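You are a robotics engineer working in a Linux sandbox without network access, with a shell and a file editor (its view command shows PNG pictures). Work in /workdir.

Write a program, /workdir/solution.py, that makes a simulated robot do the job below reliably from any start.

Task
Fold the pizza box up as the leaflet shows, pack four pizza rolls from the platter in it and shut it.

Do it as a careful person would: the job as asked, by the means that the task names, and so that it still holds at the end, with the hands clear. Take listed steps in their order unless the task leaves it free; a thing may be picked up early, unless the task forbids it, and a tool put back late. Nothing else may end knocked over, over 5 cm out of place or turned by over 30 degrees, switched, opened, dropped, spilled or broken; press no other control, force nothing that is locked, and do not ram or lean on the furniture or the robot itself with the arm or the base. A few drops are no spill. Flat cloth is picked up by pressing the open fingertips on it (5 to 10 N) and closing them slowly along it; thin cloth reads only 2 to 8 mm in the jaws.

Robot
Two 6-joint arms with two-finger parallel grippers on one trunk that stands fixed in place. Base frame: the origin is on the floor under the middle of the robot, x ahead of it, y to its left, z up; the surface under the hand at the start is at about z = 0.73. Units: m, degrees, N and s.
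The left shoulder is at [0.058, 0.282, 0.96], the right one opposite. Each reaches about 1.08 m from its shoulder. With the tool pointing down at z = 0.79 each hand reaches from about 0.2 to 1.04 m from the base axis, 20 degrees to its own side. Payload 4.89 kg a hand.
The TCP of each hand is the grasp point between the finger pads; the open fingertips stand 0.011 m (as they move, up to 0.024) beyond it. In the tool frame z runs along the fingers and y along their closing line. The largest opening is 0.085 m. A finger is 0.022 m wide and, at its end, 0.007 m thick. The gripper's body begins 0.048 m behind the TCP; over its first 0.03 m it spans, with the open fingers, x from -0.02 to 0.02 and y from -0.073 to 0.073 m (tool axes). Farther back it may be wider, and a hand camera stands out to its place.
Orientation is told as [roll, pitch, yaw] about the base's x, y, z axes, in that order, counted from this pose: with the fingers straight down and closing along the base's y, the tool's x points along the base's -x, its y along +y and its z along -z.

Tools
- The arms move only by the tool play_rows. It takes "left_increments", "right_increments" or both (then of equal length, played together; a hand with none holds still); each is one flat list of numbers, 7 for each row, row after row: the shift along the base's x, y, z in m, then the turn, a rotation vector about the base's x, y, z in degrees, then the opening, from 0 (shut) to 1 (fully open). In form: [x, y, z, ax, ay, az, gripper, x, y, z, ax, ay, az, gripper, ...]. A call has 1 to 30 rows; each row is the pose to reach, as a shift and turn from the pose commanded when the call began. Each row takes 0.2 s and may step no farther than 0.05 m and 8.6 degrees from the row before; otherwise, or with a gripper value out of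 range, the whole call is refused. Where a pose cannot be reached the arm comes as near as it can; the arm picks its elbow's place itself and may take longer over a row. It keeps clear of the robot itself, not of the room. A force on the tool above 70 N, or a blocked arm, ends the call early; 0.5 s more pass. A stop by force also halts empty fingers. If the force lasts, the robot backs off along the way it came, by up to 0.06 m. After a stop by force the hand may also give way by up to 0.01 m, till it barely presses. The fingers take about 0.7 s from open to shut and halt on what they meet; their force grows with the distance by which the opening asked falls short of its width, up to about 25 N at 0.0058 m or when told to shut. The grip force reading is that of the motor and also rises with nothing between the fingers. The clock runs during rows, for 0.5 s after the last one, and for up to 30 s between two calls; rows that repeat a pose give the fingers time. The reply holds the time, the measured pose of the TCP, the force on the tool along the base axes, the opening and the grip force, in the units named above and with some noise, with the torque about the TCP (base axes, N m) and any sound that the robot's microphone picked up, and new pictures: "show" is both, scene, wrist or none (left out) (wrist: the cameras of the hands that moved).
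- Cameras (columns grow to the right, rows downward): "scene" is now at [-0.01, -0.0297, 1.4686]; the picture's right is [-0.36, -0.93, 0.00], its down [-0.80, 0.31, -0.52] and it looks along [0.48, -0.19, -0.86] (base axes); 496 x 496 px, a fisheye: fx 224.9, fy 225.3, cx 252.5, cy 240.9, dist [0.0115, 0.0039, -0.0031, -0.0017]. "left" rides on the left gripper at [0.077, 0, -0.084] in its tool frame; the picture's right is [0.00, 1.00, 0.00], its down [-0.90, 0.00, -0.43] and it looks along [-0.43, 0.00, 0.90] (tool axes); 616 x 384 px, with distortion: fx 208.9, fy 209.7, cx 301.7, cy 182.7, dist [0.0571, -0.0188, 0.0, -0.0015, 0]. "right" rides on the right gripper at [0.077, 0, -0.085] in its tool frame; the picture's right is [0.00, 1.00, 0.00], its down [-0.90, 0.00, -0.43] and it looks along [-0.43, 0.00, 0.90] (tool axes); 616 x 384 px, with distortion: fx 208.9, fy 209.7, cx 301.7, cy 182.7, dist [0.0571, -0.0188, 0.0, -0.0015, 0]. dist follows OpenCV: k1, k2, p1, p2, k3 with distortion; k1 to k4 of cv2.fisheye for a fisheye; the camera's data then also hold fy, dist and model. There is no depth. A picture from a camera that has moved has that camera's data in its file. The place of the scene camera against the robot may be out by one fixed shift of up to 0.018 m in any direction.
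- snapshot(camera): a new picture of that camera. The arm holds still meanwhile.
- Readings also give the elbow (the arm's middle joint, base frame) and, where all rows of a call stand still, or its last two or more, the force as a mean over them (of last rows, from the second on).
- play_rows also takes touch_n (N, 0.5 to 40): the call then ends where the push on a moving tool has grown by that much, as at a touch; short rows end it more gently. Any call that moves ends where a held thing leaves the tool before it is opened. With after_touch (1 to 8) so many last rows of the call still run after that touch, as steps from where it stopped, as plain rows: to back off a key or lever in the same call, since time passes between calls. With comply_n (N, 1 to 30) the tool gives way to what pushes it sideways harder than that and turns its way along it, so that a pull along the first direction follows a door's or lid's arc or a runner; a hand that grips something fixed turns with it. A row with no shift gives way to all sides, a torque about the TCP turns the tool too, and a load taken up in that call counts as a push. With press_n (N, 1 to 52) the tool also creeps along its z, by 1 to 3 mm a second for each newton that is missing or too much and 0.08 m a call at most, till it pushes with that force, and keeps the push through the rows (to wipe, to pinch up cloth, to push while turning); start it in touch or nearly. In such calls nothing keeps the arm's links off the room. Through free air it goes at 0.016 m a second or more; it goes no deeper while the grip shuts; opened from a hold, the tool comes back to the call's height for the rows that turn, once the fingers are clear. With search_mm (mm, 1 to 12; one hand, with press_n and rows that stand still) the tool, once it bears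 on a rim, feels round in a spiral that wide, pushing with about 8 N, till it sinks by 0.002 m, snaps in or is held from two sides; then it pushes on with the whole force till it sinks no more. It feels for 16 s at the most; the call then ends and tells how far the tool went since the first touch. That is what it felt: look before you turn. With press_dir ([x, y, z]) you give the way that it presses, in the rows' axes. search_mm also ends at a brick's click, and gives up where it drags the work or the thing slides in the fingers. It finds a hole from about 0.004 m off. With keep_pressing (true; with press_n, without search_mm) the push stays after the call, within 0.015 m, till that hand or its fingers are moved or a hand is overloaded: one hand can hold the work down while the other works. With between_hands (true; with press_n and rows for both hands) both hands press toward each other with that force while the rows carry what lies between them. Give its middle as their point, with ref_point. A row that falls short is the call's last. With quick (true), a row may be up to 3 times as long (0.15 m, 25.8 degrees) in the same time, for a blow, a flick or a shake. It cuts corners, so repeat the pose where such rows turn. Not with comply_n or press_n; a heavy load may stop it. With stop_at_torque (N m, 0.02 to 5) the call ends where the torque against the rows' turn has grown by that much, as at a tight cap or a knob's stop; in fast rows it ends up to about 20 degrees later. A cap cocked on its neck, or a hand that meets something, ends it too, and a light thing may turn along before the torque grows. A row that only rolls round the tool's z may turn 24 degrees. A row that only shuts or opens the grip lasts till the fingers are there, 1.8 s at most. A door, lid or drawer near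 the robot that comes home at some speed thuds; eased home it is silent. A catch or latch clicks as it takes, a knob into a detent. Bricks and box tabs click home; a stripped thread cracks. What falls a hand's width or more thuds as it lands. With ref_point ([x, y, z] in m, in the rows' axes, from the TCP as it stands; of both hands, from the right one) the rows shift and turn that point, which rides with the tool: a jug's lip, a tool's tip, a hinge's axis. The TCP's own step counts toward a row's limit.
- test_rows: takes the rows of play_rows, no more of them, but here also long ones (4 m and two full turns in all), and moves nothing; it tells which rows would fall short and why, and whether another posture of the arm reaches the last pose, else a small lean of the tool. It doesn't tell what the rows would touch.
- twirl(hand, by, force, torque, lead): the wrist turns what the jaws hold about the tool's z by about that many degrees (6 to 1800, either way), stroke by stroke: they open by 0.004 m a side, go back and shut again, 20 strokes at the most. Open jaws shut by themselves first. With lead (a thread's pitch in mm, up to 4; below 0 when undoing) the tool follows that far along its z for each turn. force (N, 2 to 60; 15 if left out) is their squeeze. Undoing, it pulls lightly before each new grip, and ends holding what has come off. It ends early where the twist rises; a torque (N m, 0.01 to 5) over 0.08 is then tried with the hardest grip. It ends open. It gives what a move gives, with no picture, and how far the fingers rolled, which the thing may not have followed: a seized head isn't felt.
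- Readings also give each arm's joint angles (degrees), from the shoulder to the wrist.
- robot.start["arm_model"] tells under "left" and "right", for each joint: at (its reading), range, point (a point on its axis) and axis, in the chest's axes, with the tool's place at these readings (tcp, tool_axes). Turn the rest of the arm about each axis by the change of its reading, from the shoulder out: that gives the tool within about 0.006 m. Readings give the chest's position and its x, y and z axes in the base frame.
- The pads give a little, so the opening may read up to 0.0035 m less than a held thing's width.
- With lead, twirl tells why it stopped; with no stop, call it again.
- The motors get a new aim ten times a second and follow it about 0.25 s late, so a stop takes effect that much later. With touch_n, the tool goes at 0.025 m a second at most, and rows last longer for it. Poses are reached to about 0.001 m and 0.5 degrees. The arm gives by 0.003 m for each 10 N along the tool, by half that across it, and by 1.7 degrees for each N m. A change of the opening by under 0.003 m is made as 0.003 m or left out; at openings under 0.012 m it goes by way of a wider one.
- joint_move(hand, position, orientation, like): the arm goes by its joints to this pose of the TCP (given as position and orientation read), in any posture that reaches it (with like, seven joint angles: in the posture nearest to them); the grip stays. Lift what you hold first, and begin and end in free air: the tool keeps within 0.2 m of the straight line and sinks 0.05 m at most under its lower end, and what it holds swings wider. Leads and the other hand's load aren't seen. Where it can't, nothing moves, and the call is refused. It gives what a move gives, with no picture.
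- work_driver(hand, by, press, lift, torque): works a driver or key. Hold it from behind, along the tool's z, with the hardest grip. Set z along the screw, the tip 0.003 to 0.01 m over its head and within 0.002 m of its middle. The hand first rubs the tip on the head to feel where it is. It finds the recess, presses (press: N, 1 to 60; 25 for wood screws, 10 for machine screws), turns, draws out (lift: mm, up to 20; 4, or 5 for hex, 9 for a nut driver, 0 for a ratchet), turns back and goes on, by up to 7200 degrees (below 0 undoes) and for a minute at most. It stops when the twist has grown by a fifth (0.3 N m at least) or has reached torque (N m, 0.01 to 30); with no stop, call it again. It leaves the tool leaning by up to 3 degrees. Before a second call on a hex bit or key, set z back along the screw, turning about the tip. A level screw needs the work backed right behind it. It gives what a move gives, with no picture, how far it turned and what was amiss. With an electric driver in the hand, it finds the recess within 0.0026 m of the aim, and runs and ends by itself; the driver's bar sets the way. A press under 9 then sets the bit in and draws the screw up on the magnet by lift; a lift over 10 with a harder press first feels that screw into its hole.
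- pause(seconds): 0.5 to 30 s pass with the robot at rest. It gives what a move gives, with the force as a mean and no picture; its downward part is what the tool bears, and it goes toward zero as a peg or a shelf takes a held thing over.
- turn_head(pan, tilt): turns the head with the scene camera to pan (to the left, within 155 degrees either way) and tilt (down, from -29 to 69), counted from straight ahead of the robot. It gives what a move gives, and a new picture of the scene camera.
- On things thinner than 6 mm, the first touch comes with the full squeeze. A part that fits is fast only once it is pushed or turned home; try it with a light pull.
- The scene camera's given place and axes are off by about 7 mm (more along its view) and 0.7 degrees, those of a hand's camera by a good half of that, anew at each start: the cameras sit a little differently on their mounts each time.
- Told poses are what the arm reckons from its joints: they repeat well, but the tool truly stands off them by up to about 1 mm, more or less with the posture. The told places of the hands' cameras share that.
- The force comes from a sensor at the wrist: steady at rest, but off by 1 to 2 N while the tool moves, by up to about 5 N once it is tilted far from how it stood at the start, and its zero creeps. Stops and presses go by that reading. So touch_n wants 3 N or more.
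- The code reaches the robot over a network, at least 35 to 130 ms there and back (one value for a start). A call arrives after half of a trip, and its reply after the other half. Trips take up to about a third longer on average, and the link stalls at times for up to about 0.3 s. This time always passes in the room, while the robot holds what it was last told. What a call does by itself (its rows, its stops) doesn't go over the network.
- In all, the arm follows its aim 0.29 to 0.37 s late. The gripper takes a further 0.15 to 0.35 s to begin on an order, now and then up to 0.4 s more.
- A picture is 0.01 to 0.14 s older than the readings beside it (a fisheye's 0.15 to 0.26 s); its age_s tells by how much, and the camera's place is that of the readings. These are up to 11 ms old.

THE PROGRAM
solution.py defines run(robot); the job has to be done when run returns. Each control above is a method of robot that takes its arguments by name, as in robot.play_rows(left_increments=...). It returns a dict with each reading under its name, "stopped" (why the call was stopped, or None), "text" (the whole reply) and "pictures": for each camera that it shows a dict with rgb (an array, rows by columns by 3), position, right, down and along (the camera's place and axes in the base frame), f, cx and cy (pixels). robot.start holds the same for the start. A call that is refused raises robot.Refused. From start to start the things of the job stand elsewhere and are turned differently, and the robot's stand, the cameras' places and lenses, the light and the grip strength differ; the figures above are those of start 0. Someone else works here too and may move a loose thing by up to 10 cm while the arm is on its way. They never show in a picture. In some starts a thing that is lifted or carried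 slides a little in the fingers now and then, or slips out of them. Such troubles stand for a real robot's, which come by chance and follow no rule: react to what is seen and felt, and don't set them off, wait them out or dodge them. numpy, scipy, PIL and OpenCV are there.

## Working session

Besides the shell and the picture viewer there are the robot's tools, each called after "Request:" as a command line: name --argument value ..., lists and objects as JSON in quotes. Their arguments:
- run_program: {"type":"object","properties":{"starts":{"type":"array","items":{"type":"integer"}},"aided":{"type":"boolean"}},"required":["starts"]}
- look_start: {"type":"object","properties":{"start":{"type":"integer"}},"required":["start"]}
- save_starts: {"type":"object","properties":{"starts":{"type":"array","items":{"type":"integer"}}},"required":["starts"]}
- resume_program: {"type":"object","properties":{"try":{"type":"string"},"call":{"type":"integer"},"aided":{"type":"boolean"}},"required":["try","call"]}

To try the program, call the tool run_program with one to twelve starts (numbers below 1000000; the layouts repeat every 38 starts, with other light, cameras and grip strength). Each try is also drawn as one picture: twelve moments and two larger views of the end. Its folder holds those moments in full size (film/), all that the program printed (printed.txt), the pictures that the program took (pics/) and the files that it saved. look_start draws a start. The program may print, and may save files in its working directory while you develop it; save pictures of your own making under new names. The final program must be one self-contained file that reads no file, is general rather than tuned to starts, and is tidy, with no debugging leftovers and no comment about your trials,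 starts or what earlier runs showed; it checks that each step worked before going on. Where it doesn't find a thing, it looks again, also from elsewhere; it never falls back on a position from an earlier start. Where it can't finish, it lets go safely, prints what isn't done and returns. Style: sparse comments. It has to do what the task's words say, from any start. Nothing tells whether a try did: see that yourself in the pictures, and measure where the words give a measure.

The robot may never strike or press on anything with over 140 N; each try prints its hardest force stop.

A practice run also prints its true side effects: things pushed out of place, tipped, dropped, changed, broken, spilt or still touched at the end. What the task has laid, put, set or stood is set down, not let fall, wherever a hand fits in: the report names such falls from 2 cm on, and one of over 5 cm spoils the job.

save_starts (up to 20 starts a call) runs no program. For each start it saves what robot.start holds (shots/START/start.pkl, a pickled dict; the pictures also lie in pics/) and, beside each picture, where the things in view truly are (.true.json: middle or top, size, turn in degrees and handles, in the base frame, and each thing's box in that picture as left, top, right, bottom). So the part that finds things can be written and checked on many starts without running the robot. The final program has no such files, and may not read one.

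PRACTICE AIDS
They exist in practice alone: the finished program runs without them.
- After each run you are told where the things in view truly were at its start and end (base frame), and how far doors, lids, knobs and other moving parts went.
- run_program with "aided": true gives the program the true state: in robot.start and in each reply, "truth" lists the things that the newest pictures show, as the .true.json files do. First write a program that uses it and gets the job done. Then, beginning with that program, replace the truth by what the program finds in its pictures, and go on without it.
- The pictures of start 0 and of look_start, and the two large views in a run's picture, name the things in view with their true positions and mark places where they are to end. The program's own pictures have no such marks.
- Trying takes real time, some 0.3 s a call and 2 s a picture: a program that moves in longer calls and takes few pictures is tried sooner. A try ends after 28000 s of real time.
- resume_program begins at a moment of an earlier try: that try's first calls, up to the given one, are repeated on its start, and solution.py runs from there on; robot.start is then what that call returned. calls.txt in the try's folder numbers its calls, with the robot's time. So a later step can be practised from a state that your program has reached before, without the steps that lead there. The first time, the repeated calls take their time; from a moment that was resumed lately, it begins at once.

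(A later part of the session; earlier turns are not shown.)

```bash
cd /workdir; cat src/h_pack.py; cat chk.py; cat build.sh
```

```text
# ---------------------------------------------------------------- packing

SPOTS = [(sx * 0.033, sy * 0.033 + 0.003) for sy in (1, -1) for sx in (-1, 1)]
AROUND_ROLL, ON_ROLL, OFF_ROLL = 0.072, 0.0478, 0.061
GRIP_HEIGHT = 0.008
MOST_TILT_IN_BOX = 20
SWING = 54, -36


def find_rolls(view, middle, ground, reach=0.24):
    """Centres of the rolls round a place: the discs that have a roll's colour at foot and top, and sauce."""
    cell = 0.002
    steps = span(reach, cell)
    cells = (middle[:2] + grid(steps, steps)).reshape(len(steps), len(steps), 2)
    likeness, heights = like_a_roll(view.rgb, view.level), (ROLL_FOOT + 0.004, ROLL_FOOT + ROLL_HEIGHT - 0.003)
    foot, top = (np.nan_to_num(view.sample(view.project(np.insert(cells, 2, TABLE + height, 2)), likeness))
                 for height in heights)
    radius = np.hypot(*np.meshgrid(span(0.034, cell), span(0.034, cell)))
    disc, ring = radius < ROLL_RADIUS, (radius >= ROLL_RADIUS) & (radius < 0.034)
    kernel = disc / disc.sum() - ring / ring.sum()
    scores = cv2.filter2D(np.minimum(foot, top), -1, kernel, borderType=cv2.BORDER_CONSTANT)
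    on_table = (ground.at(ground.table, cells) > 0) | (ground.at(ground.platter, cells) < 0.13)
    scores, rolls = cv2.GaussianBlur(scores, (0, 0), 1) * on_table, []
    while scores.max() > 0.3:
        centre = cells[np.unravel_index(scores.argmax(), scores.shape)]
        distance = np.linalg.norm(cells - centre, axis=2)
        scores[distance < 1.6 * ROLL_RADIUS] = 0
        if np.mean(top[distance < 0.7 * ROLL_RADIUS] > 0.9) > 0.4:
            rolls.append(centre)
    return np.reshape(rolls, (-1, 2))


def upside_down(view, centre):
    """Whether a roll shows its plain underside, whose hue only shades smoothly, instead of its spiral."""
    cells = grid(span(1, 0.07), span(1, 0.07))
    cells = cells[np.linalg.norm(cells, axis=1) < 1]
    face = np.insert(centre + 0.014 * cells, 2, TABLE + ROLL_FOOT + ROLL_HEIGHT - 0.003, 1)
    red, green, _ = view.sample(view.project(face)[None], view.rgb)[0].T + 0.05 * view.level
    hue, shading = np.log(green / red), np.polynomial.polynomial.polyvander2d(*cells.T, (3, 3))
    return np.median(np.abs(hue - shading @ (np.linalg.pinv(shading) @ hue))) < 0.019


def inside(box, rolls):
    return np.abs(in_box_frame(box, rolls)).max(1) < HALF_X


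def unpacked(bench, view, rolls):
    """Those of the rolls that do not lie upright where one was set down: first any in the box, then the nearest."""
    offsets = in_box_frame(bench.box, rolls)[:, None] - np.reshape(bench.seated, (-1, 2))
    loose = (np.linalg.norm(offsets, axis=2) >= 0.014).all(1)
    loose |= np.array([bench.turns_left > 0 and upside_down(view, roll) for roll in rolls], bool)
    order = np.linalg.norm(rolls - bench.hands.arms[LEFT].base[:2], axis=1) - inside(bench.box, rolls)
    return rolls[loose][order[loose].argsort()]


def roll_grip(centre, axes, height=GRIP_HEIGHT, depth=0.006):
    """The place of the TCP that has the pads on a lying roll, higher and further past it the more the tool tilts."""
    along, slant = axes[..., 2], np.abs(axes[..., 2:, 0])
    tips = np.array([*centre, TABLE + height]) + (FINGER_HALF + 0.001) * slant * Z + depth * along * [1, 1, 0]
    return tips - along * finger_length(ON_ROLL)


def tilt_of(pose):
    return np.degrees(np.arcsin(pose.axes[2, 0]))


def reach_for(bench, centre, others=(), above=0.0):
    """The pose that takes a roll with the least tilt and with room for the fingers."""
    arm, aim = bench.hands.arms[LEFT], bench.hands.aim[LEFT]
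    cameras, tilts, sooner = grid(np.arange(0, 360, 4), np.arange(-24, 57, 2), [0, 0.004, 0.008, 0.012]).T
    axes = tool(cameras) @ turn(Y, tilts)
    along, grips = axes[..., 2], roll_grip(centre, axes, depth=0.006 - sooner[:, None])
    tips, positions = grips + along * finger_length(ON_ROLL), grips - along * above
    margin = np.minimum(arm.margin(positions, axes), arm.margin(positions - 0.08 * along, axes))
    fingers = tips[:, None, :2] + np.array([-0.04, 0.04])[:, None] * axes[:, None, :2, 1]
    room = np.abs((np.abs(in_box_frame(bench.box, fingers)) - (HALF_X, HALF_Y)).max(-1)).min(1)
    for other in others:
        room = np.minimum(room, np.linalg.norm(fingers - other, axis=-1).min(1) - ROLL_RADIUS)
    room = np.minimum(room, bench.ground.at(bench.ground.leaflet, positions + axes @ [0.08, 0, -0.09]) - 0.03)
    wrist = arm.posture(positions, axes)[1]
    rolling = np.abs(wrist - arm.posture(aim.position, aim.axes)[1]) + 30 * np.maximum(0, np.abs(wrist) - 145)
    costs = (np.abs(tilts) + 2000 * sooner + 0.03 * rolling + 3000 * np.maximum(0, 0.022 - room)
             + 600 * np.maximum(0, 0.012 - margin) + 1000 * (margin < 0))
    best = costs.argmin()
    if margin[best] < 0:
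        raise Setback('a roll is out of reach')
    return Pose(positions[best], axes[best], AROUND_ROLL)


def look_for_rolls(bench):
    """Look for rolls over the platter, then over the table round it and round the box."""
    ground, box = bench.ground, bench.box.pose[:2]
    platter = ground.corner + ground.CELL * np.array(divmod(ground.platter.argmin(), ground.SIZE))[::-1]
    for middle, distance in ((platter, 0.15), (platter, 0.28), ((platter + box) / 2, 0.28), (box, 0.3)):
        with contextlib.suppress(Setback):
            bench.hands.travel({LEFT: reach_for(bench, middle, above=distance).opened(OPEN)}, HOVER)
        view = bench.view(LEFT)
        rolls = find_rolls(view, middle, ground, 0.1 + distance)
        if not inside(bench.box, rolls).all():
            return unpacked(bench, view, rolls[~inside(bench.box, rolls)])
    raise Setback('no more rolls are found')


def free_spots(bench):
    """Look into the box; returns the empty spots, the rolls in sight and those of them that are not packed."""
    for _ in range(3):
        bench.hands.travel({LEFT: bench.lookout(LEFT, 0.02, 0.14).opened(OPEN)}, HOVER)
        if bench.look(leeway=np.inf) < 0.02:
            break
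    view = bench.views[0]
    rolls = find_rolls(view, bench.box.pose, bench.ground)
    loose = unpacked(bench, view, rolls)
    tops = np.c_[SPOTS, np.full(4, CARD + ROLL_HEIGHT)][:, None] + grid(span(0.012, 0.004), span(0.012, 0.004), [0])
    red, _, blue = np.moveaxis(view.sample(view.project(place(bench.box.pose, tops)), view.rgb), -1, 0)
    filled = np.mean(blue < 0.6 * red, 1) > 0.6
    amiss = (np.linalg.norm(in_box_frame(bench.box, loose)[:, None] - SPOTS, axis=2) < 0.035).any(0)
    return [spot for spot, done in zip(SPOTS, filled & ~amiss) if not done], rolls, loose


def take_roll(bench, centre, rolls):
    """Take a roll, where it is seen from close by; returns where it lay and whether it is upside down."""
    hands = bench.hands
    for _ in range(4):
        others = [roll for roll in rolls if np.linalg.norm(roll - centre) > ROLL_RADIUS]
        pose = reach_for(bench, centre, others)
        hover = pose.shifted(-0.08 * pose.axes[:, 2])
        hands.travel({LEFT: hover}, 0.085)
        view = bench.view(LEFT)
        rolls = find_rolls(view, centre, bench.ground)
        loose = unpacked(bench, view, rolls)
        if not len(loose):
            return None
        seen = loose[np.linalg.norm(loose - centre, axis=1).argmin()]
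        shift, centre = np.r_[seen - centre, 0], seen
        if np.linalg.norm(shift) < 0.006 and hands.arms[LEFT].margin(pose.position + shift, pose.axes) > -0.002:
            break
    else:
        return None
    pose = pose.shifted(shift)
    hands.move({LEFT: [hover.shifted(shift), pose.shifted(-0.027 * pose.axes[:, 2])]}, 0.02)
    hands.move({LEFT: [pose]}, SLOW, touch_n=4)
    short = np.linalg.norm(hands.aim[LEFT].position - pose.position)
    if 0.001 < short < 0.009:
        # a fingertip has come down on the platter's rim, and gets past it closer to the roll
        hands.grip(LEFT, OFF_ROLL)
        hands.move({LEFT: [pose.opened(OFF_ROLL)]}, SLOW, touch_n=4)
    if short < 0.009 and grip_roll(hands):
        return centre, upside_down(view, centre)
    hands.grip(LEFT, AROUND_ROLL)
    hands.back_off(LEFT, 0.08)
    return None


def grip_roll(hands):
    """Close lightly on a roll; tells whether the fingers come to rest with something between them."""
    hands.move({LEFT: [hands.aim[LEFT].opened(ON_ROLL)]})
    felt = []
    for _ in range(10):
        hands.wait(0.5)
        felt.append((hands.measured(LEFT).gap, hands.reading[LEFT + '_finger_force']))
        gaps, forces = np.transpose(felt[-3:])
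        if len(gaps) == 3 and np.ptp(gaps) < 0.001 and forces.max() < 6:
            return forces.mean() > 0.4
    return False


def has_slipped(hands):
    return hands.lost and hands.reading[LEFT + '_finger_force'] < 0.3


def carry_roll(bench, goal, tilt):
    """Carry the roll low, though over the other rolls and the walls; tells whether nothing kept it from coming down."""
    hands = bench.hands
    start, goal = hands.aim[LEFT], goal.opened(ON_ROLL)

    def off_centre(pose):
        return np.abs(in_box_frame(bench.box, pose.tip()[:2])).max()

    def raised(pose):
        over_box = 0.072 if max(off_centre(start), off_centre(goal)) > 0.042 else 0.042
        height = np.interp(off_centre(pose), [0.15, 0.19], [over_box, 0.045])
        height += ROLL_RADIUS * sin(min(tilt, MOST_TILT_IN_BOX))
        return hands.within_reach(LEFT, pose.shifted(Z * (TABLE + height - pose.tip()[2])))

    lifted = start.shifted(-0.02 * start.axes[:, 2])
    rows = hands.rows({LEFT: [lifted, hands.halfway(LEFT, lifted, goal), goal]}, 0.03)
    across = [raised(lifted)] + [raised(row[LEFT]) for row in rows[1:]] + [raised(goal)]
    hands.move({LEFT: [lifted, *across, goal.shifted(0.03 * Z)]}, 0.035, rest=1)
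    if not has_slipped(hands):
        hands.move({LEFT: [goal]}, SLOW, touch_n=3)
    return not hands.reading['stopped'] or hands.aim[LEFT].position[2] < goal.position[2] + 0.012


def put_roll(bench, goal, tilt):
    """Set the roll down at the goal, or back where it was if something is in the way; tells whether at the goal."""
    hands = bench.hands
    hands.lost = False
    for pose in (goal, hands.aim[LEFT]):
        with contextlib.suppress(Setback):
            if carry_roll(bench, pose, tilt) or has_slipped(hands):
                break
    slipped = has_slipped(hands)
    if slipped:
        print('a roll has slipped out of the fingers')
    hands.grip(LEFT, OFF_ROLL)
    hands.back_off(LEFT, 0.075)
    return pose is goal and not slipped


def place_to_swing(bench):
    """A place on the table, and the axes of an upright tool, at which the hand has room to swing over a roll."""
    ground, box, arm, aim = bench.ground, bench.box, bench.hands.arms[LEFT], bench.hands.aim[LEFT]
    x, y, cameras = grid(span(0.3, 0.015), np.arange(-0.44, 0, 0.015), np.arange(0, 360, 10)).T
    spots, upright = place(box.pose, np.c_[x, y, 0 * x]), tool(cameras)
    card = cKDTree(np.vstack([PANELS[name].face @ turned.T + shift for name, (turned, shift) in box.frames().items()]))
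    inland = np.minimum(0.12, ground.at(ground.table, spots))
    room = np.minimum(0.03, inland - 0.035)
    for tilt in np.linspace(*SWING, 4):
        axes = upright @ turn(Y, tilt)
        positions = spots + 0.012 * Z - 0.015 * axes[..., 2]
        balls, radii = arm.balls(positions, axes)
        heights = balls[..., 2] - TABLE
        gaps = [np.hypot(np.maximum(0, ground.at(ground.platter, balls)), np.maximum(0, heights - 0.03)),
                ground.at(ground.leaflet, balls), card.query(balls, distance_upper_bound=0.1)[0],
                np.where(radii > 0.05, heights, np.inf)]
        room = np.min([room, (np.min(gaps, 0) - radii).min(1), 1.5 * arm.margin(positions, axes)], 0)
    rolling = np.abs(arm.posture(spots, upright)[1] - arm.posture(aim.position, aim.axes)[1])
    best = np.argmax(100 * room + 10 * inland - np.linalg.norm(spots - aim.position, axis=1) - 0.001 * rolling)
    return (spots[best, :2], upright[best]) if room[best] > 0.008 else None


def turn_over(bench, spot, upright):
    """Right the held roll on the table, in two quarter turns between which it stands on its rim."""
    hands, tilt = bench.hands, tilt_of(bench.hands.aim[LEFT])
    middle = np.array([*spot, TABLE + ROLL_HEIGHT / 2])

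    def lying(angle):
        axes = upright @ turn(Y, angle)
        return Pose(roll_grip(spot, axes, GRIP_HEIGHT - ROLL_FOOT, 0.01), axes, ON_ROLL)

    def standing(pose, angle):
        quarter = turn(pose.axes[:, 1], angle)
        return Pose(middle + quarter @ (pose.position - middle) + 0.014 * Z, quarter @ pose.axes, ON_ROLL)

    if not put_roll(bench, lying(tilt), abs(tilt)):
        return
    first, last = map(lying, SWING)
    hands.move({LEFT: [first.shifted(-0.05 * first.axes[:, 2]).opened(AROUND_ROLL)]}, 0.02, rest=1)
    if hands.move({LEFT: [first.opened(AROUND_ROLL)]}, SLOW, touch_n=4):
        for start, end in ((first, standing(first, -90)), (standing(last, 90), last)):
            hands.move({LEFT: [start.opened(hands.aim[LEFT].gap)]}, STEADY, rest=1)
            if grip_roll(hands):
                hands.move({LEFT: [start.shifted(0.028 * Z), end.shifted(0.028 * Z)]}, STEADY, rest=1)
                hands.move({LEFT: [end]}, SLOW, touch_n=3)
            hands.grip(LEFT, OFF_ROLL)
    hands.back_off(LEFT, 0.075)


def pack_rolls(bench):
    near = turned = None
    for _ in range(14):
        spots, rolls, loose = free_spots(bench)
        if not spots:
            return
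        bench.seated = [spot for spot in bench.seated if spot not in spots]
        if not inside(bench.box, loose).any():
            rolls = loose = turned or look_for_rolls(bench)
        taken, turned = take_roll(bench, loose[0], rolls), None
        if not taken:
            continue
        (centre, upturned), tilt = taken, abs(tilt_of(bench.hands.aim[LEFT]))
        if upturned:
            room = bench.turns_left and place_to_swing(bench)
            bench.turns_left = bench.turns_left - 1 if room else 0
            print('a roll lies upside down and', 'is being turned over' if room else 'cannot be turned over')
            if room:
                turn_over(bench, *room)
                turned = [room[0]]
                continue
        if tilt > MOST_TILT_IN_BOX and near is not None and np.linalg.norm(near - centre) > 2 * ROLL_RADIUS:
            # too slanted to be set down between the walls: bring it nearer on the platter first
            put_roll(bench, bench.hands.aim[LEFT].shifted(np.r_[near - centre, 0]), 0)
            continue
        if near is None and not inside(bench.box, centre[None]).any():
            near = centre
        x, y = spots[0]
        height = GRIP_HEIGHT + CARD - ROLL_FOOT + 0.8 * ROLL_RADIUS * sin(tilt)
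        if put_roll(bench, fingertip(bench.box, (x, y, height), tool(-90 + 45 * np.sign(x * y)), ON_ROLL), tilt):
            bench.seated.append((x, y))
    raise Setback('the rolls are not all in the box')
import glob,sys,numpy as np,cv2
from PIL import Image
tiles=[]
for d in sorted(glob.glob('/workdir/runs/%s_*'%sys.argv[1])):
    L=sorted(glob.glob(d+'/pics/*_left.png'),key=lambda f:int(f.split('/')[-1].split('_')[0]))
    row=[]
    for f in (L[-4],L[-1]):
        im=np.array(Image.open(f).convert('RGB'))[::-1,::-1][40:384,150:470].copy(); row.append(im)
    cv2.putText(row[0],d.split('start')[1],(5,335),0,.9,(255,255,0),2)
    tiles.append(np.hstack(row))
while len(tiles)%3: tiles.append(tiles[0]*0)
Image.fromarray(np.vstack([np.hstack(tiles[i:i+3]) for i in range(0,len(tiles),3)])).save('/workdir/tmp/a.png')
#!/bin/bash
# [PEEK=fn,fn ROWS=5 ONCE=1] build.sh final | build.sh dev [until] [cheat] [runNo stage]
cd /workdir
cat src/[a-y]_*.py > solution.py
if [ "$1" = dev ]; then
  R=None; if [ -n "$4" ]; then R="'$(ls -d /workdir/runs/$4_* | grep "start${S}" | head -1)/state$(printf %02d $5).pkl'"; python3 -c "
import pickle;print('resume',$R,'call',pickle.load(open($R,'rb'))['calls'])"; fi
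  printf "\nUNTIL, CHEAT, RESUME, PEEK, PEEK_ROWS, ONCE, FLIP, ONLY = ${2:-99}, ${3:-0}, $R, '$PEEK'.split(','), ${ROWS:-30}, ${ONCE:-0}, ${FLIP:-0}, [$ONLY]\n" >> solution.py
  cat src/z_dev.py >> solution.py
fi
python3 -m py_compile solution.py && wc -l solution.py
```

View /workdir/tmp/a.png

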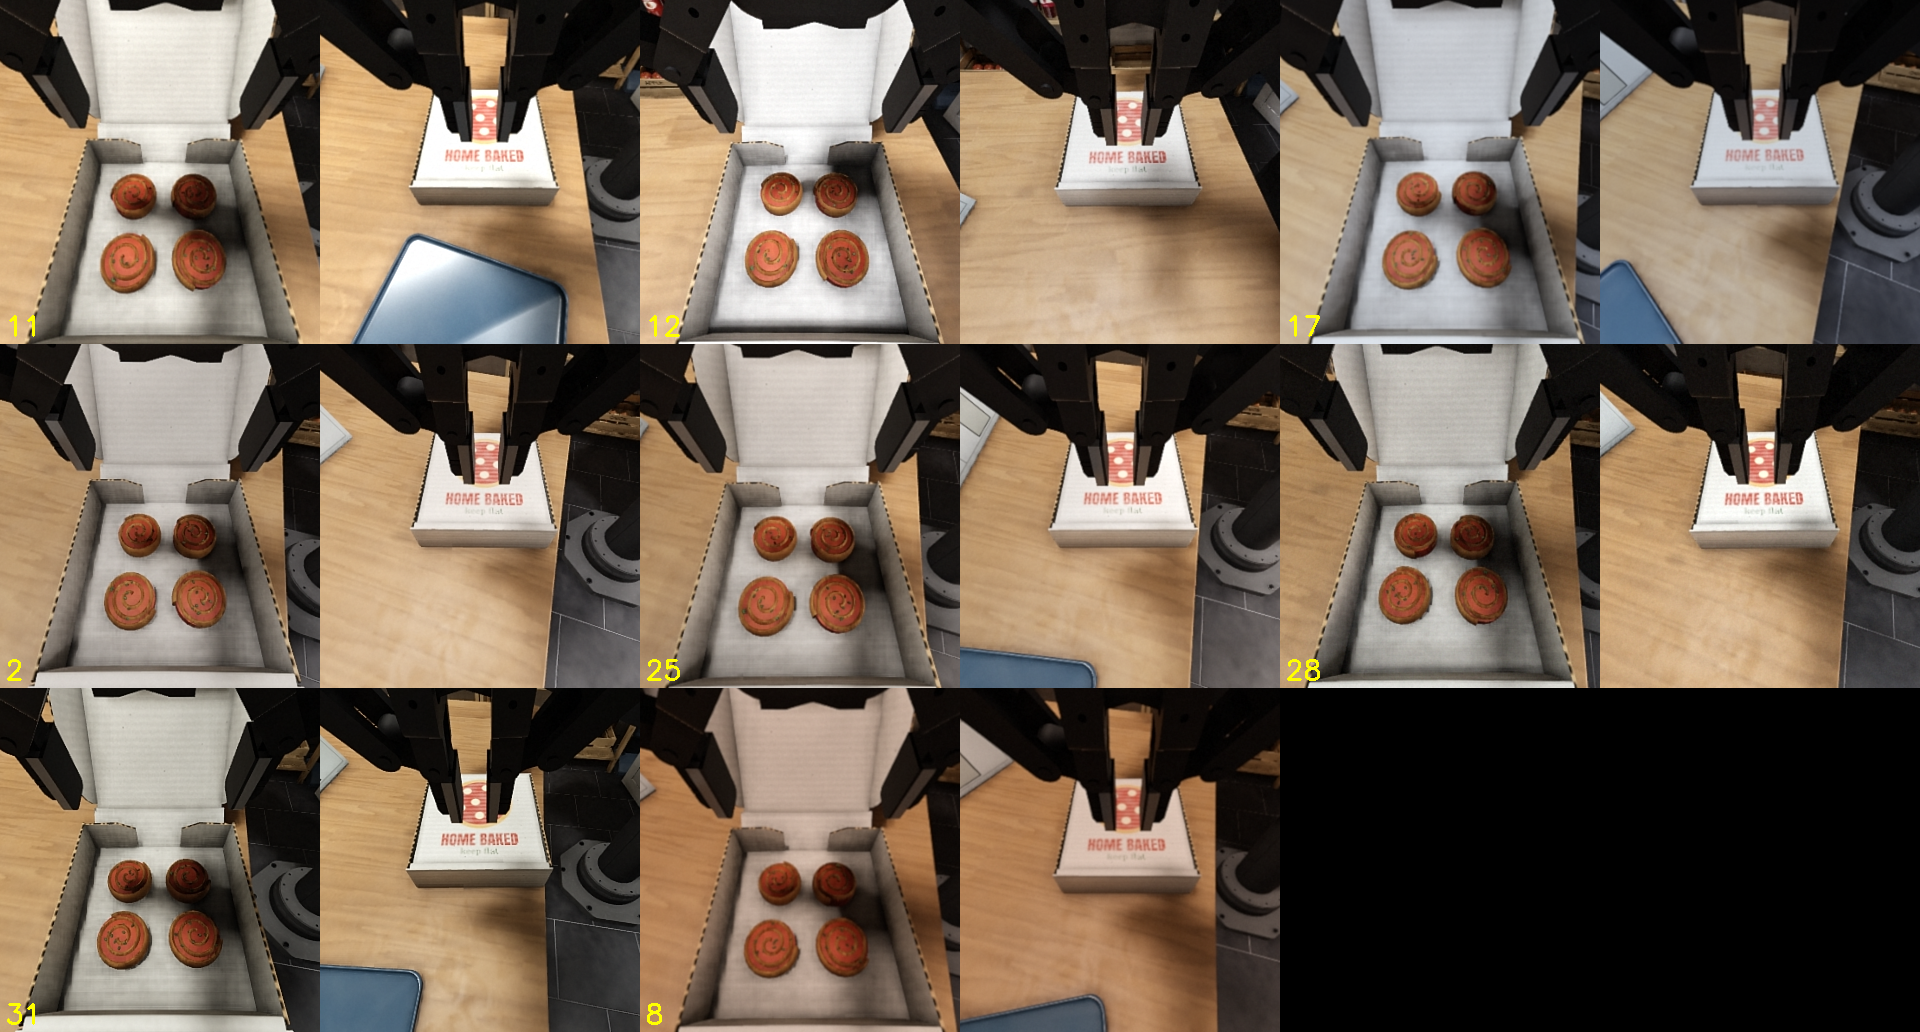

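```bash
cd /workdir; cat src/z_dev.py; sed -n '/^\[14\]/,/^\[16\]/p' runs/070_start28/log.txt | cut -c1-170 | head -150
```

```text
# ---------------------------------------------------------------- DEV HARNESS
import pickle, time, os, traceback
import builtins
LOG = open('log.txt', 'w')
def print(*a, **k):
    builtins.print(*a, **{'file': LOG, 'flush': True, **k})
np.set_printoptions(precision=4, suppress=True, linewidth=200)
TN = {'back wall': 'back', 'left back ear': ('ear', -1, 1), 'right back ear': ('ear', 1, 1), 'left front ear': ('ear', -1, -1),
      'right front ear': ('ear', 1, -1), 'lid': 'lid', 'left lid wing': ('wing', -1), 'right lid wing': ('wing', 1),
      'left side': ('side', -1), 'right side': ('side', 1), 'lid flap': 'flap', 'inner wall': 'inner', 'wall top': 'top', 'front wall': 'front'}
SHORT = dict(zip([*TN.values(), 'base'], 'BW LBE RBE LFE RFE LID LW RW LS RS FL IW WT FW TILT'.split()))


class Spy:
    def __init__(s, robot, calls):
        s.r, s.start, s.Refused, s.calls, s.T, s.pics, s.rolls, s.t = robot, robot.start, robot.Refused, calls, {}, [], [], 0
        s.log = open('moves.txt', 'w'); s.bench = None; s.path = []; s.seen = {}; s.note(robot.start)

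    def note(s, r):
        s.t = r.get('t', s.t)
        if r.get('pictures'):
            s.pics += list(r['pictures'].items())
            for x in r.get('truth') or []:
                if x['name'] == 'pizza roll':
                    s.rolls = [q for q in s.rolls if np.hypot(*np.subtract(q['centre'][:2], x['centre'][:2])) > .03] + [x]
                else:
                    s.T[x['name']] = dict(x, t=s.t)

    def __getattr__(s, name):
        def call(**k):
            peek = name == 'play_rows' and peeking()
            if peek: k['show'] = 'wrist'
            r = getattr(s.r, name)(**k); s.calls += 1; s.note(r)
            if name == 'play_rows' and s.bench and s.bench.box:
                s.path.append((s.calls, s.bench.box.pose.copy(), {h: (s.bench.hands.aim[h].position, s.bench.hands.aim[h].axes) for h in HANDS}, k))
            if name != 'snapshot' and s.bench and s.bench.box:
                B = turn(Z, s.bench.box.pose[2]); o = place(s.bench.box.pose, [0, 0, 0]); f = lambda v: '(' + ' '.join('%.1f' % x for x in v) + ')'
                who = [fr.name for fr in traceback.extract_stack() if fr.name not in ('call', 'move', 'perform', 'run', '<module>', '_run_code', '_run_module_code', 'run_path', '_run_module_as_main')][-2:]
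                a = '#%d t%.0f %s' % (s.calls, r['t'], '.'.join(who))
                for h in HANDS:
                    R = Rotation.from_euler('xyz', r[h + '_orientation'], degrees=True).as_matrix() @ tool(180)
                    tip = Pose(r[h + '_position'], R, min(OPEN, r[h + '_finger_gap'])).tip()
                    a += ' %s%s F%s g%.1f' % (h[0].upper(), f(B.T @ (tip - o) * 1000), f(B.T @ r[h + '_wrist_force']), r[h + '_finger_gap'] * 1000) + (' f%.1f' % r[h + '_finger_force'] if h == LEFT else '')
                ex = [l[:110] for l in r['text'].split('\n') if 'heard' in l or 'short by' in l]
                if r.get('stopped'): ex.append(r['stopped'][:90])
                if peek and s.truebox():
                    tb = s.truebox(); e = B.T @ [*(tb.pose - s.bench.box.pose)[:2], 0] * 1000
                    a += ' box(%.0f %.0f %.0f)' % (e[0], e[1], wrap(tb.pose[2] - s.bench.box.pose[2])) + ''.join(' %s=%.0f' % (SHORT[n], tb.angles[n]) for n in SHORT if abs(tb.angles[n] - s.seen.get(n, 0)) > 1)
                    s.seen.update({n: v for n, v in tb.angles.items() if abs(v - s.seen.get(n, 0)) > 1})
                print(a, *ex, file=s.log, flush=True)
                ex = [x for x in ex if 'held thing' not in x]
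                if ex: print('   #%d' % s.calls, '.'.join(who), *ex)
            return r
        return call

    def truebox(s):
        if 'pizza box' not in s.T: return None
        T = s.T; b = T['pizza box']; yaw = b['yaw']
        K = {'back wall': (0, .0915), 'front wall': (0, -.0915), 'left side': (-.0865, 0), 'right side': (.0865, 0), 'lid': (0, .1425), 'lid flap': (0, .3155)}
        A = [(0, 0)]; Bq = [b['centre'][:2]]
        for k, v in K.items():
            x = T.get('pizza box ' + k)
            if x and abs(x['pivot'][2] - .7315) < .002 and abs(x['t'] - b['t']) < 1.5: A.append(v); Bq.append(x['pivot'][:2])
        A = np.array(A, float); Bq = np.array(Bq)
        if len(A) > 2:
            a = (A - A.mean(0)) @ [1, 1j]; c = (Bq - Bq.mean(0)) @ [1, 1j]
            yaw += np.clip(wrap(np.degrees(np.angle((c * a.conj()).sum())) - yaw), -.5, .5)
        o = (Bq - A @ turn(Z, yaw)[:2, :2].T).mean(0)
        box = Box((*o, yaw)).changed({v: T['pizza box ' + k]['now'] for k, v in TN.items() if 'pizza box ' + k in T})
        box.fresh = [v for k, v in TN.items() if 'pizza box ' + k in T and abs(T['pizza box ' + k]['t'] - s.t) < .9]
        if b.get('tilt'): box.angles['base'] = b['tilt']; box.angles['back'] -= b['tilt']
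        return box


def peeking():
    names = [fr.name for fr in traceback.extract_stack()]
    return any(n in PEEK for n in names) and not any(n in names for n in ('travel', 'hold', 'let_go'))


_move = Hands.move
def move(s, *a, **k):
    global ROWS_PER_CALL
    ROWS_PER_CALL = PEEK_ROWS if peeking() else 30
    return _move(s, *a, **k)
Hands.move = move


_track = track
def track(views, box, names=(), tolerance=1.5):
    k = dict(tolerance=tolerance); names = list(names)
    spy = SPY[0]; t0 = time.time(); got = _track(views, box, names, **k); true = spy.truebox()
    who = [fr.name for fr in traceback.extract_stack() if fr.name not in ('track', 'look', 'perform', 'run', '<module>')][-1]
    pickle.dump(dict(pics=[(v.name, v.picture, spy.bench.cameras[v.name].mount.copy(), spy.bench.cameras[v.name].tint) for v in views], prior=vars(box),
                     names=names, true=true and vars(true), who=who, k=k), open('look%03d.pkl' % spy.calls, 'wb'))
    a = '  #%d t%.0f %s' % (spy.calls, spy.t, who); bad = got is None
    if got: a += ' %d/%d' % agreement(views, got, **k)
    else: a += ' LOST'
    if got and true:
        e = turn(Z, true.pose[2]).T @ [*(got.pose - true.pose)[:2], 0] * 1000
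        a += ' err %.1f %.1f %.1f' % (e[0], e[1], wrap(got.pose[2] - true.pose[2])); bad = np.abs(e).max() > 4
        bad |= any(abs(got.angles[n] - true.angles[n]) > 10 for n in names if n in true.fresh)
    if got and not true: a += ' %s' % got.pose + ''.join(' %s=%.0f' % (SHORT[n], got.angles[n]) for n in names)
    if true:
        ref = got or box
        a += ''.join(' %s=%.0f/%.0f' % (SHORT[n], ref.angles[n], true.angles[n]) for n in SHORT if (n in names or abs(ref.angles[n] - true.angles[n]) > 4) and n in true.fresh + ['base'])
    print(a + (' BAD' if bad else ''), '%.1fs' % (time.time() - t0))
    if bad and true and CHEAT and spy.bench.tolerance < 3:
        true.pose[2] = box.pose[2] + wrap(true.pose[2] - box.pose[2])
        true = Box(true.pose, box.changed({n: true.angles[n] for n in true.fresh + ['base'] if abs(true.angles[n] - box.angles[n]) > 2}).angles)
        return true
    return got


_find_rolls = find_rolls
def find_rolls(view, middle, *a):
    spy = SPY[0]; got = _find_rolls(view, middle, *a); true = np.array([x['centre'][:2] for x in spy.rolls] or [[9, 9]])
    who = [fr.name for fr in traceback.extract_stack()][-2]
    c = spy.bench.cameras[view.name]
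    pickle.dump(dict(pics=[(view.name, view.picture, c.mount.copy(), c.tint)], prior=vars(spy.bench.box), middle=middle, true=None, rolls=true, who=who), open('roll%03d.pkl' % spy.calls, 'wb'))
    print('  #%d t%.0f %s' % (spy.calls, spy.t, who), *['(%.0f %.0f)e%.0f' % (*in_box_frame(spy.bench.box, g) * 1000, min(99, np.linalg.norm(true - g, axis=1).min() * 1000)) for g in got])
    return got


_take_roll, TAKEN = take_roll, []
def take_roll(bench, centre, rolls):
    got = _take_roll(bench, centre, rolls)
    if got and 0 < FLIP < 5:
        TAKEN.append(got[1]); print('  take', len(TAKEN), 'upturned', got[1], 'tilt %.0f' % tilt_of(bench.hands.aim[LEFT]))
        mode = FLIP if FLIP != 3 else 1 + int(bench.hands.robot.start['left_position'][0] * 1e4) % 2
        if len(TAKEN) == 1: return got[0], True
        if mode == 2 and got[1] and sum(TAKEN) == 1: print('  packing it upside down'); return got[0], False
    return got


_upside_down = upside_down
def upside_down(view, centre):
    cells = grid(span(1, 0.07), span(1, 0.07)); cells = cells[np.linalg.norm(cells, axis=1) < 1]
    face = np.insert(centre + 0.014 * cells, 2, TABLE + ROLL_FOOT + ROLL_HEIGHT - 0.003, 1)
    red, green, _ = view.sample(view.project(face)[None], view.rgb)[0].T + 0.05 * view.level
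    hue, shading = np.log(green / red), np.polynomial.polynomial.polyvander2d(*cells.T, (3, 3))
    v = np.median(np.abs(hue - shading @ (np.linalg.pinv(shading) @ hue)))
    if v < .026: print('  pattern #%d %.4f' % (SPY[0].calls, v), traceback.extract_stack()[-3].name, (in_box_frame(SPY[0].bench.box, centre) * 1000).round())
    return _upside_down(view, centre)


_grip_roll, EDGE = grip_roll, []
def grip_roll(hands):
    if FLIP == 4 and traceback.extract_stack()[-2].name == 'turn_over':
        EDGE.append(1)
        if len(EDGE) == 2: print('  leaving it on its rim'); return False
    return _grip_roll(hands)


_has_slipped, CARRIES = has_slipped, []
def has_slipped(hands):
    if FLIP == 5 and traceback.extract_stack()[-2].name == 'carry_roll':
        CARRIES.append(1)
        if len(CARRIES) in (1, 5): print('  dropping it'); hands.grip(LEFT, OFF_ROLL); hands.lost = True
    return _has_slipped(hands)


SPY = [None]
def run(robot):
    state = pickle.load(open(RESUME, 'rb')) if RESUME else None
    spy = SPY[0] = Spy(robot, state['calls'] if state else 0)
    if state:
        bench = Bench.__new__(Bench); bench.robot = spy; bench.unsure = set(); bench.views = []; bench.tolerance = 2.0; bench.attempt = 0; bench.turns_left = 4; bench.seated = []
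        robot.start['arm_model'] = state.get('model') or pickle.load(open('/workdir/shots/25/start.pkl', 'rb'))['arm_model']; bench.hands = Hands(spy)
        mk = lambda C, d: (lambda o: (o.__dict__.update(d), o)[1])(C.__new__(C))
        bench.__dict__.update(state['plain']); bench.tolerance = 2.0
        bench.hands.arms = {h: mk(Arm, d) for h, d in state['arms'].items()}; bench.cameras = {h: mk(Camera, d) for h, d in state['cameras'].items()}
        bench.box = mk(Box, state['box']); bench.ground = mk(Ground, state['ground']); bench.hands.aim = {h: mk(Pose, d) for h, d in state['aim'].items()}
        spy.T = state['T']
    else:
        bench = Bench(spy)
    spy.bench = bench
    global ATTEMPTS
    if ONCE: ATTEMPTS = 1
    for index, step in enumerate(STEPS):
        if state and index < state['index'] or ONLY and index not in ONLY: continue
        if ONLY and step[1]: step = step[0], FOLDING, *step[2:]
        if index:
            pickle.dump(dict(index=index, calls=spy.calls, model=robot.start['arm_model'], arms={h: vars(a) for h, a in bench.hands.arms.items()}, cameras={h: vars(a) for h, a in bench.cameras.items()},
                             box=vars(bench.box), ground=vars(bench.ground), aim={h: vars(a) for h, a in bench.hands.aim.items()}, T=spy.T,
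                             plain={k: v for k, v in vars(bench).items() if k not in ('robot', 'hands', 'arms', 'cameras', 'box', 'ground', 'views')}), open('state%02d.pkl' % index, 'wb'))
        pickle.dump(spy.path, open('path.pkl', 'wb'))
        if index >= UNTIL and index: return
        print('[%d] #%d t%.0f %s' % (index, spy.calls, spy.t, step[0]), bench.box.pose.round(3) if bench.box else '')
        if not perform(bench, *step):
            print('Not done:', step[0]); builtins.print('Not done:', step[0]); return
    pickle.dump(spy.path, open('path.pkl', 'wb')); print('ALL DONE #%d t%.0f' % (spy.calls, spy.t)); builtins.print('ALL DONE')
[14] #224 t447 pack the rolls [  0.638  -0.084 152.248]
  #227 t449 free_spots 216/236 err -0.1 -1.6 -0.1 BW=34/42 LID=27/18 FL=86/94 0.1s
  #227 t449 free_spots
  #229 t453 look_for_rolls (-149 -366)e1 (-262 -423)e2 (-238 -341)e1 (-172 -447)e2
  #231 t455 take_roll (-149 -366)e1 (-238 -341)e1 (-262 -423)e2 (-172 -447)e2
  take 1 upturned False tilt -4
a roll lies upside down and is being turned over
   #239 put_roll.carry_roll stopped in row 6 (left hand): the force on the tool changed by as much as was asked; the c
   #250 pack_rolls.turn_over stopped in row 5 (left hand): the force on the tool changed by as much as was asked; the c
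   #258 pack_rolls.turn_over stopped in row 5 (left hand): the force on the tool changed by as much as was asked; the c
  #264 t519 free_spots 236/248 err 0.9 -1.4 0.1 BW=35/42 LID=27/18 FL=86/94 0.2s
  #264 t519 free_spots
  #266 t522 take_roll (-239 -342)e3 (-46 -262)e3
  pattern #266 0.0108 take_roll [ -46. -262.]
  pattern #272 0.0108 take_roll [ -46. -262.]
  take 2 upturned True tilt 0
a roll lies upside down and is being turned over
   #274 put_roll.carry_roll stopped in row 6 (left hand): the force on the tool changed by as much as was asked; the c
  #298 t579 free_spots 230/245 err 0.9 -1.4 0.0 BW=36/42 LID=26/18 FL=86/94 0.2s
  #298 t579 free_spots
  #300 t582 take_roll (-239 -341)e2 (-43 -264)e5
  take 3 upturned False tilt 0
   #308 put_roll.carry_roll stopped in row 6 (left hand): the force on the tool changed by as much as was asked; the c
  #313 t602 free_spots 237/249 err 0.7 -1.5 0.1 BW=36/42 LID=26/18 FL=87/94 0.1s
  #313 t602 free_spots (-30 39)e2
  #315 t606 look_for_rolls (-239 -342)e3 (-264 -422)e2 (-174 -446)e2
  #317 t608 take_roll (-239 -342)e3 (-174 -446)e2 (-264 -422)e2
  take 4 upturned False tilt -12
  #330 t629 free_spots 231/243 err 0.8 -1.4 0.0 BW=36/42 LID=25/18 FL=87/94 0.1s
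  #330 t629 free_spots (-30 39)e2 (35 37)e3
  #332 t633 look_for_rolls (-264 -422)e2 (-239 -343)e3
  #334 t635 take_roll (-239 -343)e3 (-263 -424)e3
  take 5 upturned False tilt -22
  #347 t656 free_spots 226/239 err -0.1 -1.7 -0.1 BW=36/42 LID=25/18 FL=87/94 0.2s
  #347 t656 free_spots (-28 39)e1 (35 37)e3
  #349 t660 look_for_rolls (-262 -422)e2
  #351 t666 take_roll (-262 -422)e2
  take 6 upturned False tilt 40
   #359 put_roll.carry_roll stopped in row 4 (left hand): the force on the tool changed by as much as was asked; the c
  #367 t696 free_spots 226/241 err 0.9 -1.3 0.1 BW=37/42 LID=25/18 FL=87/94 0.1s
  #367 t696 free_spots (-30 39)e2 (35 37)e3
  #369 t700 look_for_rolls (-265 -422)e1
  #371 t706 take_roll (-265 -422)e1
  take 7 upturned False tilt 40
   #379 put_roll.carry_roll stopped in row 4 (left hand): the force on the tool changed by as much as was asked; the c
  #387 t737 free_spots 229/242 err 0.9 -1.4 0.0 BW=37/42 LID=24/18 FL=88/94 0.1s
  #387 t737 free_spots (-30 39)e2 (35 37)e3
  #389 t741 look_for_rolls (-264 -422)e1
  #391 t747 take_roll (-264 -422)e1
  take 8 upturned False tilt 40
   #399 put_roll.carry_roll stopped in row 5 (left hand): the force on the tool changed by as much as was asked; the c
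  #407 t778 free_spots 234/241 err 0.7 -1.8 0.0 BW=37/42 LID=23/18 FL=88/94 0.2s
  #407 t778 free_spots (-31 40)e1 (35 37)e3
  #409 t782 look_for_rolls (-265 -420)e0
  #411 t787 take_roll (-264 -422)e2
  take 9 upturned False tilt 40
   #419 put_roll.carry_roll stopped in row 4 (left hand): the force on the tool changed by as much as was asked; the c
  #427 t818 free_spots 231/239 err 1.0 -1.3 0.1 LID=22/18 FL=88/94 0.1s
  #427 t818 free_spots (-30 39)e2 (35 37)e3
  #429 t822 look_for_rolls (-266 -420)e1
  #431 t828 take_roll (-267 -423)e2
  take 10 upturned False tilt 40
   #439 put_roll.carry_roll stopped in row 5 (left hand): the force on the tool changed by as much as was asked; the c
  #447 t858 free_spots 216/224 err 0.8 -1.3 0.1 FL=89/94 0.1s
  #447 t858 free_spots (-30 39)e2 (35 37)e3
  #449 t862 look_for_rolls (-266 -423)e1
  #451 t868 take_roll (-266 -423)e1
  take 11 upturned False tilt 40
   #459 put_roll.carry_roll stopped in row 4 (left hand): the force on the tool changed by as much as was asked; the c
  #467 t899 free_spots 216/226 err 0.9 -1.4 0.1 0.1s
  #467 t899 free_spots (-30 39)e2 (35 37)e3
  #469 t903 look_for_rolls (-266 -423)e0
  #471 t908 take_roll (-266 -425)e2
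  take 12 upturned False tilt 40
   #481 put_roll.carry_roll stopped in row 5 (left hand): the force on the tool changed by as much as was asked; the c
  #489 t941 free_spots 217/225 err 0.9 -1.5 0.1 0.2s
  #489 t941 free_spots (-30 39)e2 (35 37)e3
  #491 t945 look_for_rolls (-268 -424)e2
  #493 t951 take_roll (-267 -425)e3
  take 13 upturned False tilt 42
   #501 put_roll.carry_roll stopped in row 5 (left hand): the force on the tool changed by as much as was asked; the c
  #509 t983 free_spots 214/223 err 0.9 -1.5 0.1 0.1s
  #509 t983 free_spots (-30 39)e2 (35 37)e3
  #511 t987 look_for_rolls (-267 -425)e2
  #513 t992 take_roll (-267 -425)e2
  take 14 upturned False tilt 42
   #521 put_roll.carry_roll stopped in row 4 (left hand): the force on the tool changed by as much as was asked; the c
pack the rolls: the rolls are not all in the box
  #530 t1026 look_again 275/289 err 1.1 -1.0 -0.1 0.2s
  #533 t1028 free_spots 221/232 err 1.2 -1.2 0.0 0.2s
  #533 t1028 free_spots (-30 39)e2 (35 37)e4
  #535 t1032 look_for_rolls (-268 -424)e1
  #537 t1038 take_roll (-267 -426)e3
  take 15 upturned False tilt 42
   #546 put_roll.carry_roll stopped in row 6 (left hand): the force on the tool changed by as much as was asked; the c
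  #551 t1062 free_spots 219/230 err 1.1 -1.4 0.0 0.1s
  #551 t1062 free_spots (-30 39)e2 (33 36)e3 (-35 -23)e3
  #553 t1066 look_for_rolls
  #555 t1068 look_for_rolls
  #557 t1070 look_for_rolls (-30 41)e1 (33 38)e1 (-36 -24)e2 (-44 -264)e2
  #559 t1073 take_roll (-40 -266)e6
  take 16 upturned False tilt 0
   #567 put_roll.carry_roll stopped in row 6 (left hand): the force on the tool changed by as much as was asked; the c
  #572 t1094 free_spots 218/228 err 1.0 -1.4 -0.0 0.1s
  #572 t1094 free_spots (-30 39)e2 (37 -23)e1 (35 37)e4 (-35 -23)e3
[15] #572 t1094 tuck the wings in [  0.639  -0.083 151.857]
  #574 t1094 tuck_wings 217/227 err 1.1 -1.4 0.0 0.1s
  #586 t1123 inspect_lid 162/201 err 0.5 -0.6 -0.0 BW=90/90 FL=89/94 2.6s
[16] #586 t1123 shut the lid [  0.642  -0.078 152.491]
```

```bash
cd /workdir; sed -n '/^\[14\]/,/^\[15\]/p' runs/070_start31/log.txt | cut -c1-130 | grep -v free_spots | head -80; grep -h pattern runs/070_*/log.txt | awk '{print $3,$4}' | sort | uniq -c | sort -k2 | head -70 | tr '\n' ';'
```

```text
[14] #241 t515 pack the rolls [  0.669  -0.145 144.61 ]
  #246 t521 look_for_rolls (-111 -236)e2 (-210 -314)e1 (-202 -230)e1 (-117 -319)e2
  pattern #246 0.0257 look_for_rolls [-202. -230.]
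  #248 t524 take_roll (-111 -236)e2 (-204 -231)e1 (-210 -314)e1 (-117 -319)e2
  take 1 upturned False tilt -8
a roll lies upside down and is being turned over
   #281 pack_rolls.turn_over stopped in row 5 (left hand): the force on the tool changed by as much as was asked; the c
  #288 t598 take_roll (-117 -319)e2 (-210 -314)e1 (15 -290)e1 (-201 -234)e4
  pattern #288 0.0066 take_roll [  15. -290.]
  pattern #294 0.0066 take_roll [  15. -290.]
  take 2 upturned True tilt 0
a roll lies upside down and is being turned over
   #296 put_roll.carry_roll stopped in row 6 (left hand): the force on the tool changed by as much as was asked; the c
   #314 pack_rolls.turn_over stopped in row 5 (left hand): the force on the tool changed by as much as was asked; the c
  #329 t675 take_roll (-116 -320)e2 (-210 -313)e2 (17 -292)e2 (-202 -233)e2
  #349 t703 look_for_rolls (-210 -314)e1 (-202 -229)e1 (-116 -318)e3
  #351 t705 take_roll (-117 -319)e2 (-211 -313)e3
  take 3 upturned False tilt -14
  #366 t732 look_for_rolls (-209 -314)e1 (-202 -230)e1
  #368 t738 take_roll (-201 -231)e2 (-209 -314)e1
  take 4 upturned False tilt 38
  #384 t768 look_for_rolls (-210 -314)e1 (-119 -317)e2
  #386 t770 take_roll (-120 -319)e1 (-211 -313)e3
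  take 5 upturned False tilt -14
  #401 t796 look_for_rolls (-210 -314)e1
  #403 t802 take_roll (-125 -278)e2
  #405 t805 take_roll (-126 -276)e2 (11 -288)e5
  take 6 upturned False tilt 16
  #421 t835 look_for_rolls
  #423 t837 look_for_rolls (-31 -29)e3 (-33 34)e2
  #425 t840 look_for_rolls (-31 -27)e3 (-33 36)e1 (16 -282)e7
  #427 t843 take_roll (17 -284)e6
  take 7 upturned False tilt 0
   #436 put_roll.carry_roll stopped in row 6 (left hand): the force on the tool changed by as much as was asked; the c
[15] #441 t868 tuck the wings in [  0.67   -0.145 144.002]
      2 0.0059 take_roll;      1 0.0060 free_spots;      2 0.0066 take_roll;      2 0.0067 take_roll;      1 0.0069 look_for_rolls;      2 0.0076 take_roll;      2 0.0078 take_roll;      2 0.0087 take_roll;      2 0.0090 take_roll;      2 0.0092 take_roll;      2 0.0108 take_roll;      1 0.0131 look_for_rolls;      1 0.0140 look_for_rolls;      1 0.0151 look_for_rolls;      1 0.0158 take_roll;      1 0.0162 take_roll;      1 0.0166 look_for_rolls;      1 0.0175 look_for_rolls;      1 0.0188 look_for_rolls;      1 0.0205 look_for_rolls;      1 0.0224 look_for_rolls;      1 0.0234 look_for_rolls;      1 0.0252 look_for_rolls;      1 0.0257 look_for_rolls;
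```

```bash
cd /workdir; grep -n "class Ground" -A62 src/b_vision.py; cat src/y_run.py; cat ed.py; cat dev.py | head -50
```

```text
# ---------------------------------------------------------------- the job

ATTEMPTS = 4
STEPS = [
    ('place the blank', None, set_up),
    ('raise the left side', FOLDING, raise_side, -1),
    ('raise the right side', FOLDING, raise_side, 1),
    ('fold in the left back ear', FOLDING, fold_ear, -1, 1),
    ('fold in the right back ear', FOLDING, fold_ear, 1, 1),
    ('fold in the left front ear', FOLDING, fold_ear, -1, -1),
    ('fold in the right front ear', FOLDING, fold_ear, 1, -1),
    ('raise the front wall', FOLDING, raise_front),
    ('roll the front wall over', FOLDING, roll_over),
    ('raise the back wall', CREASING, raise_back),
    ('fold the flap', CREASING, crease_flap),
    ('fold the left wing', CREASING, crease_wing, -1),
    ('fold the right wing', CREASING, crease_wing, 1),
    ('raise the lid', SHUTTING, raise_lid),
    ('pack the rolls', SHUTTING, pack_rolls),
    ('tuck the wings in', SHUTTING, tuck_wings),
    ('shut the lid', SHUTTING, shut_lid),
]


def perform(bench, title, stage, step, *arguments):
    for bench.attempt in range(ATTEMPTS):
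        try:
            if stage and bench.attempt:
                bench.look_again()
            if stage:
                slide_to_workplace(bench, stage)
            step(bench, *arguments)
            bench.unsure.clear()
            return True
        except (Setback, bench.robot.Refused) as setback:
            print(f'{title}: {setback}')
            bench.withdraw()
    return False


def run(robot):
    bench = Bench(robot)
    for index, step in enumerate(STEPS):
        if not perform(bench, *step):
            print('Not done:', ', '.join(title for title, *_ in STEPS[index:]))
            return
    print('The box is folded, packed and shut.')
def sub(f,a,b):
    f='/workdir/src/'+f; s=open(f).read(); assert s.count(a)==1,(f,a,s.count(a)); open(f,'w').write(s.replace(a,b))
def redef(f,name,text):
    import re
    f='/workdir/src/'+f; s=open(f).read()
    m=re.search(r'^( *)(def|class) %s\b'%name,s,re.M); ind=len(m[1]); lines=s[m.start():].split('\n'); k=1
    while k<len(lines) and (not lines[k].strip() or len(lines[k])-len(lines[k].lstrip())>ind): k+=1
    while not lines[k-1].strip(): k-=1
    open(f,'w').write(s[:m.start()]+'\n'.join([text.strip('\n')]+lines[k:]))
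# dev helpers: loads the src parts as one module
import glob, numpy as np, cv2, json, pickle
from PIL import Image
src=''.join(open(f).read() for f in sorted(glob.glob('/workdir/src/[a-y]_*.py')))
exec(compile(src,'src','exec'))
np.set_printoptions(precision=4,suppress=True,linewidth=200)
import cam,os
def overlay(view,box,scale=2,reach=3):
    im=cv2.resize(view.picture['rgb'],None,fx=scale,fy=scale,interpolation=cv2.INTER_CUBIC)
    o=Outline(view,box); m=o.match(reach)
    for p,d,s in zip(o.pixels,m,o.seen):
        c=(0,200,0) if abs(d)<1.2 else (255,0,0) if s else (80,80,255)
        cv2.circle(im,tuple(int(x) for x in ((p+.5)*scale-.5)*16),int(16*1.3),c,-1,cv2.LINE_AA,4)
    return im if view.name=='scene' else im[::-1,::-1]
def sheet(ims,cols,path='tmp/a.png'):
    w=max(m.shape[1] for m in ims); h=max(m.shape[0] for m in ims)
    W=np.zeros((h*((len(ims)+cols-1)//cols),w*cols,3),np.uint8)
    for i,m in enumerate(ims): W[h*(i//cols):,w*(i%cols):][:m.shape[0],:m.shape[1]]=m
    Image.fromarray(W).save(path)
def truepose(T):
    b=T['pizza box']; yaw=b['yaw']
    K={'back wall':(0,.0915),'front wall':(0,-.0915),'left side':(-.0865,0),'right side':(.0865,0),'lid':(0,.1425),'lid flap':(0,.3155)}
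    A=[(0,0)];Bq=[b['centre'][:2]]
    for k,v in K.items():
        if 'pizza box '+k in T and abs(T['pizza box '+k]['pivot'][2]-.7315)<.002: A.append(v); Bq.append(T['pizza box '+k]['pivot'][:2])
    A=np.array(A,float);Bq=np.array(Bq)
    if len(A)>2:
        a=(A-A.mean(0))@[1,1j]; c=(Bq-Bq.mean(0))@[1,1j]; y2=np.degrees(np.angle((c*a.conj()).sum()))
        yaw+=np.clip(wrap(y2-yaw),-.5,.5)
    o=(Bq-A@turn(Z,yaw)[:2,:2].T).mean(0)
    return np.array([o[0],o[1],yaw])
SIDES=[("side",-1),("side",1)]
SHORT=dict(zip(['back',('ear',-1,1),('ear',1,1),('ear',-1,-1),('ear',1,-1),'lid',('wing',-1),('wing',1),('side',-1),('side',1),'flap','inner','top','front','base'],'BW LBE RBE LFE RFE LID LW RW LS RS FL IW WT FW TILT'.split()))
LONG={v:k for k,v in SHORT.items()}
def load(f):
    if not f.endswith('pkl'):
        r,n=f.split('/'); f=glob.glob('/workdir/runs/%s_*/look%03d.pkl'%(r,int(n)))[0]
    d=pickle.load(open(f,'rb')); views=[]
    for name,pic,mount,tint in d['pics']:
        p0=os.path.dirname(f)+'/pics/000_%s.png'%name; c=Camera(name,cam.load(p0) if os.path.exists(p0) else pic); c.mount=mount; views.append(View(c,pic))
    mk=lambda b:b and Box(b['pose'],b['angles'])
    d['views']=views; d['fresh']=d['true'] and d['true'].get('fresh'); d['prior']=mk(d['prior']); d['true']=mk(d['true']); return d
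def ang(b,ref=None,thr=3): return ' '.join('%s=%.0f'%(SHORT[n],b.angles[n])+('/%.0f'%ref.angles[n] if ref else '') for n in SHORT if abs(b.angles[n]-(ref.angles[n] if ref else 0))>thr)
def wire(view,box,scale=3,crop=None,names=None):
    im=cv2.resize(view.picture['rgb'],None,fx=scale,fy=scale,interpolation=cv2.INTER_CUBIC); fr=box.frames(); o=view.camera()[0]
    for n in names or PANELS:
        R,s=fr[n]; c=PANELS[n].corners
        for dz,col in ((0,(255,0,0)),(CARD,(0,160,255))):
            pts=np.concatenate([np.linspace(a,b,12) for a,b in zip(c,np.roll(c,-1,0))])+[0,0,dz]
            p=view.project(pts@R.T+s)
```

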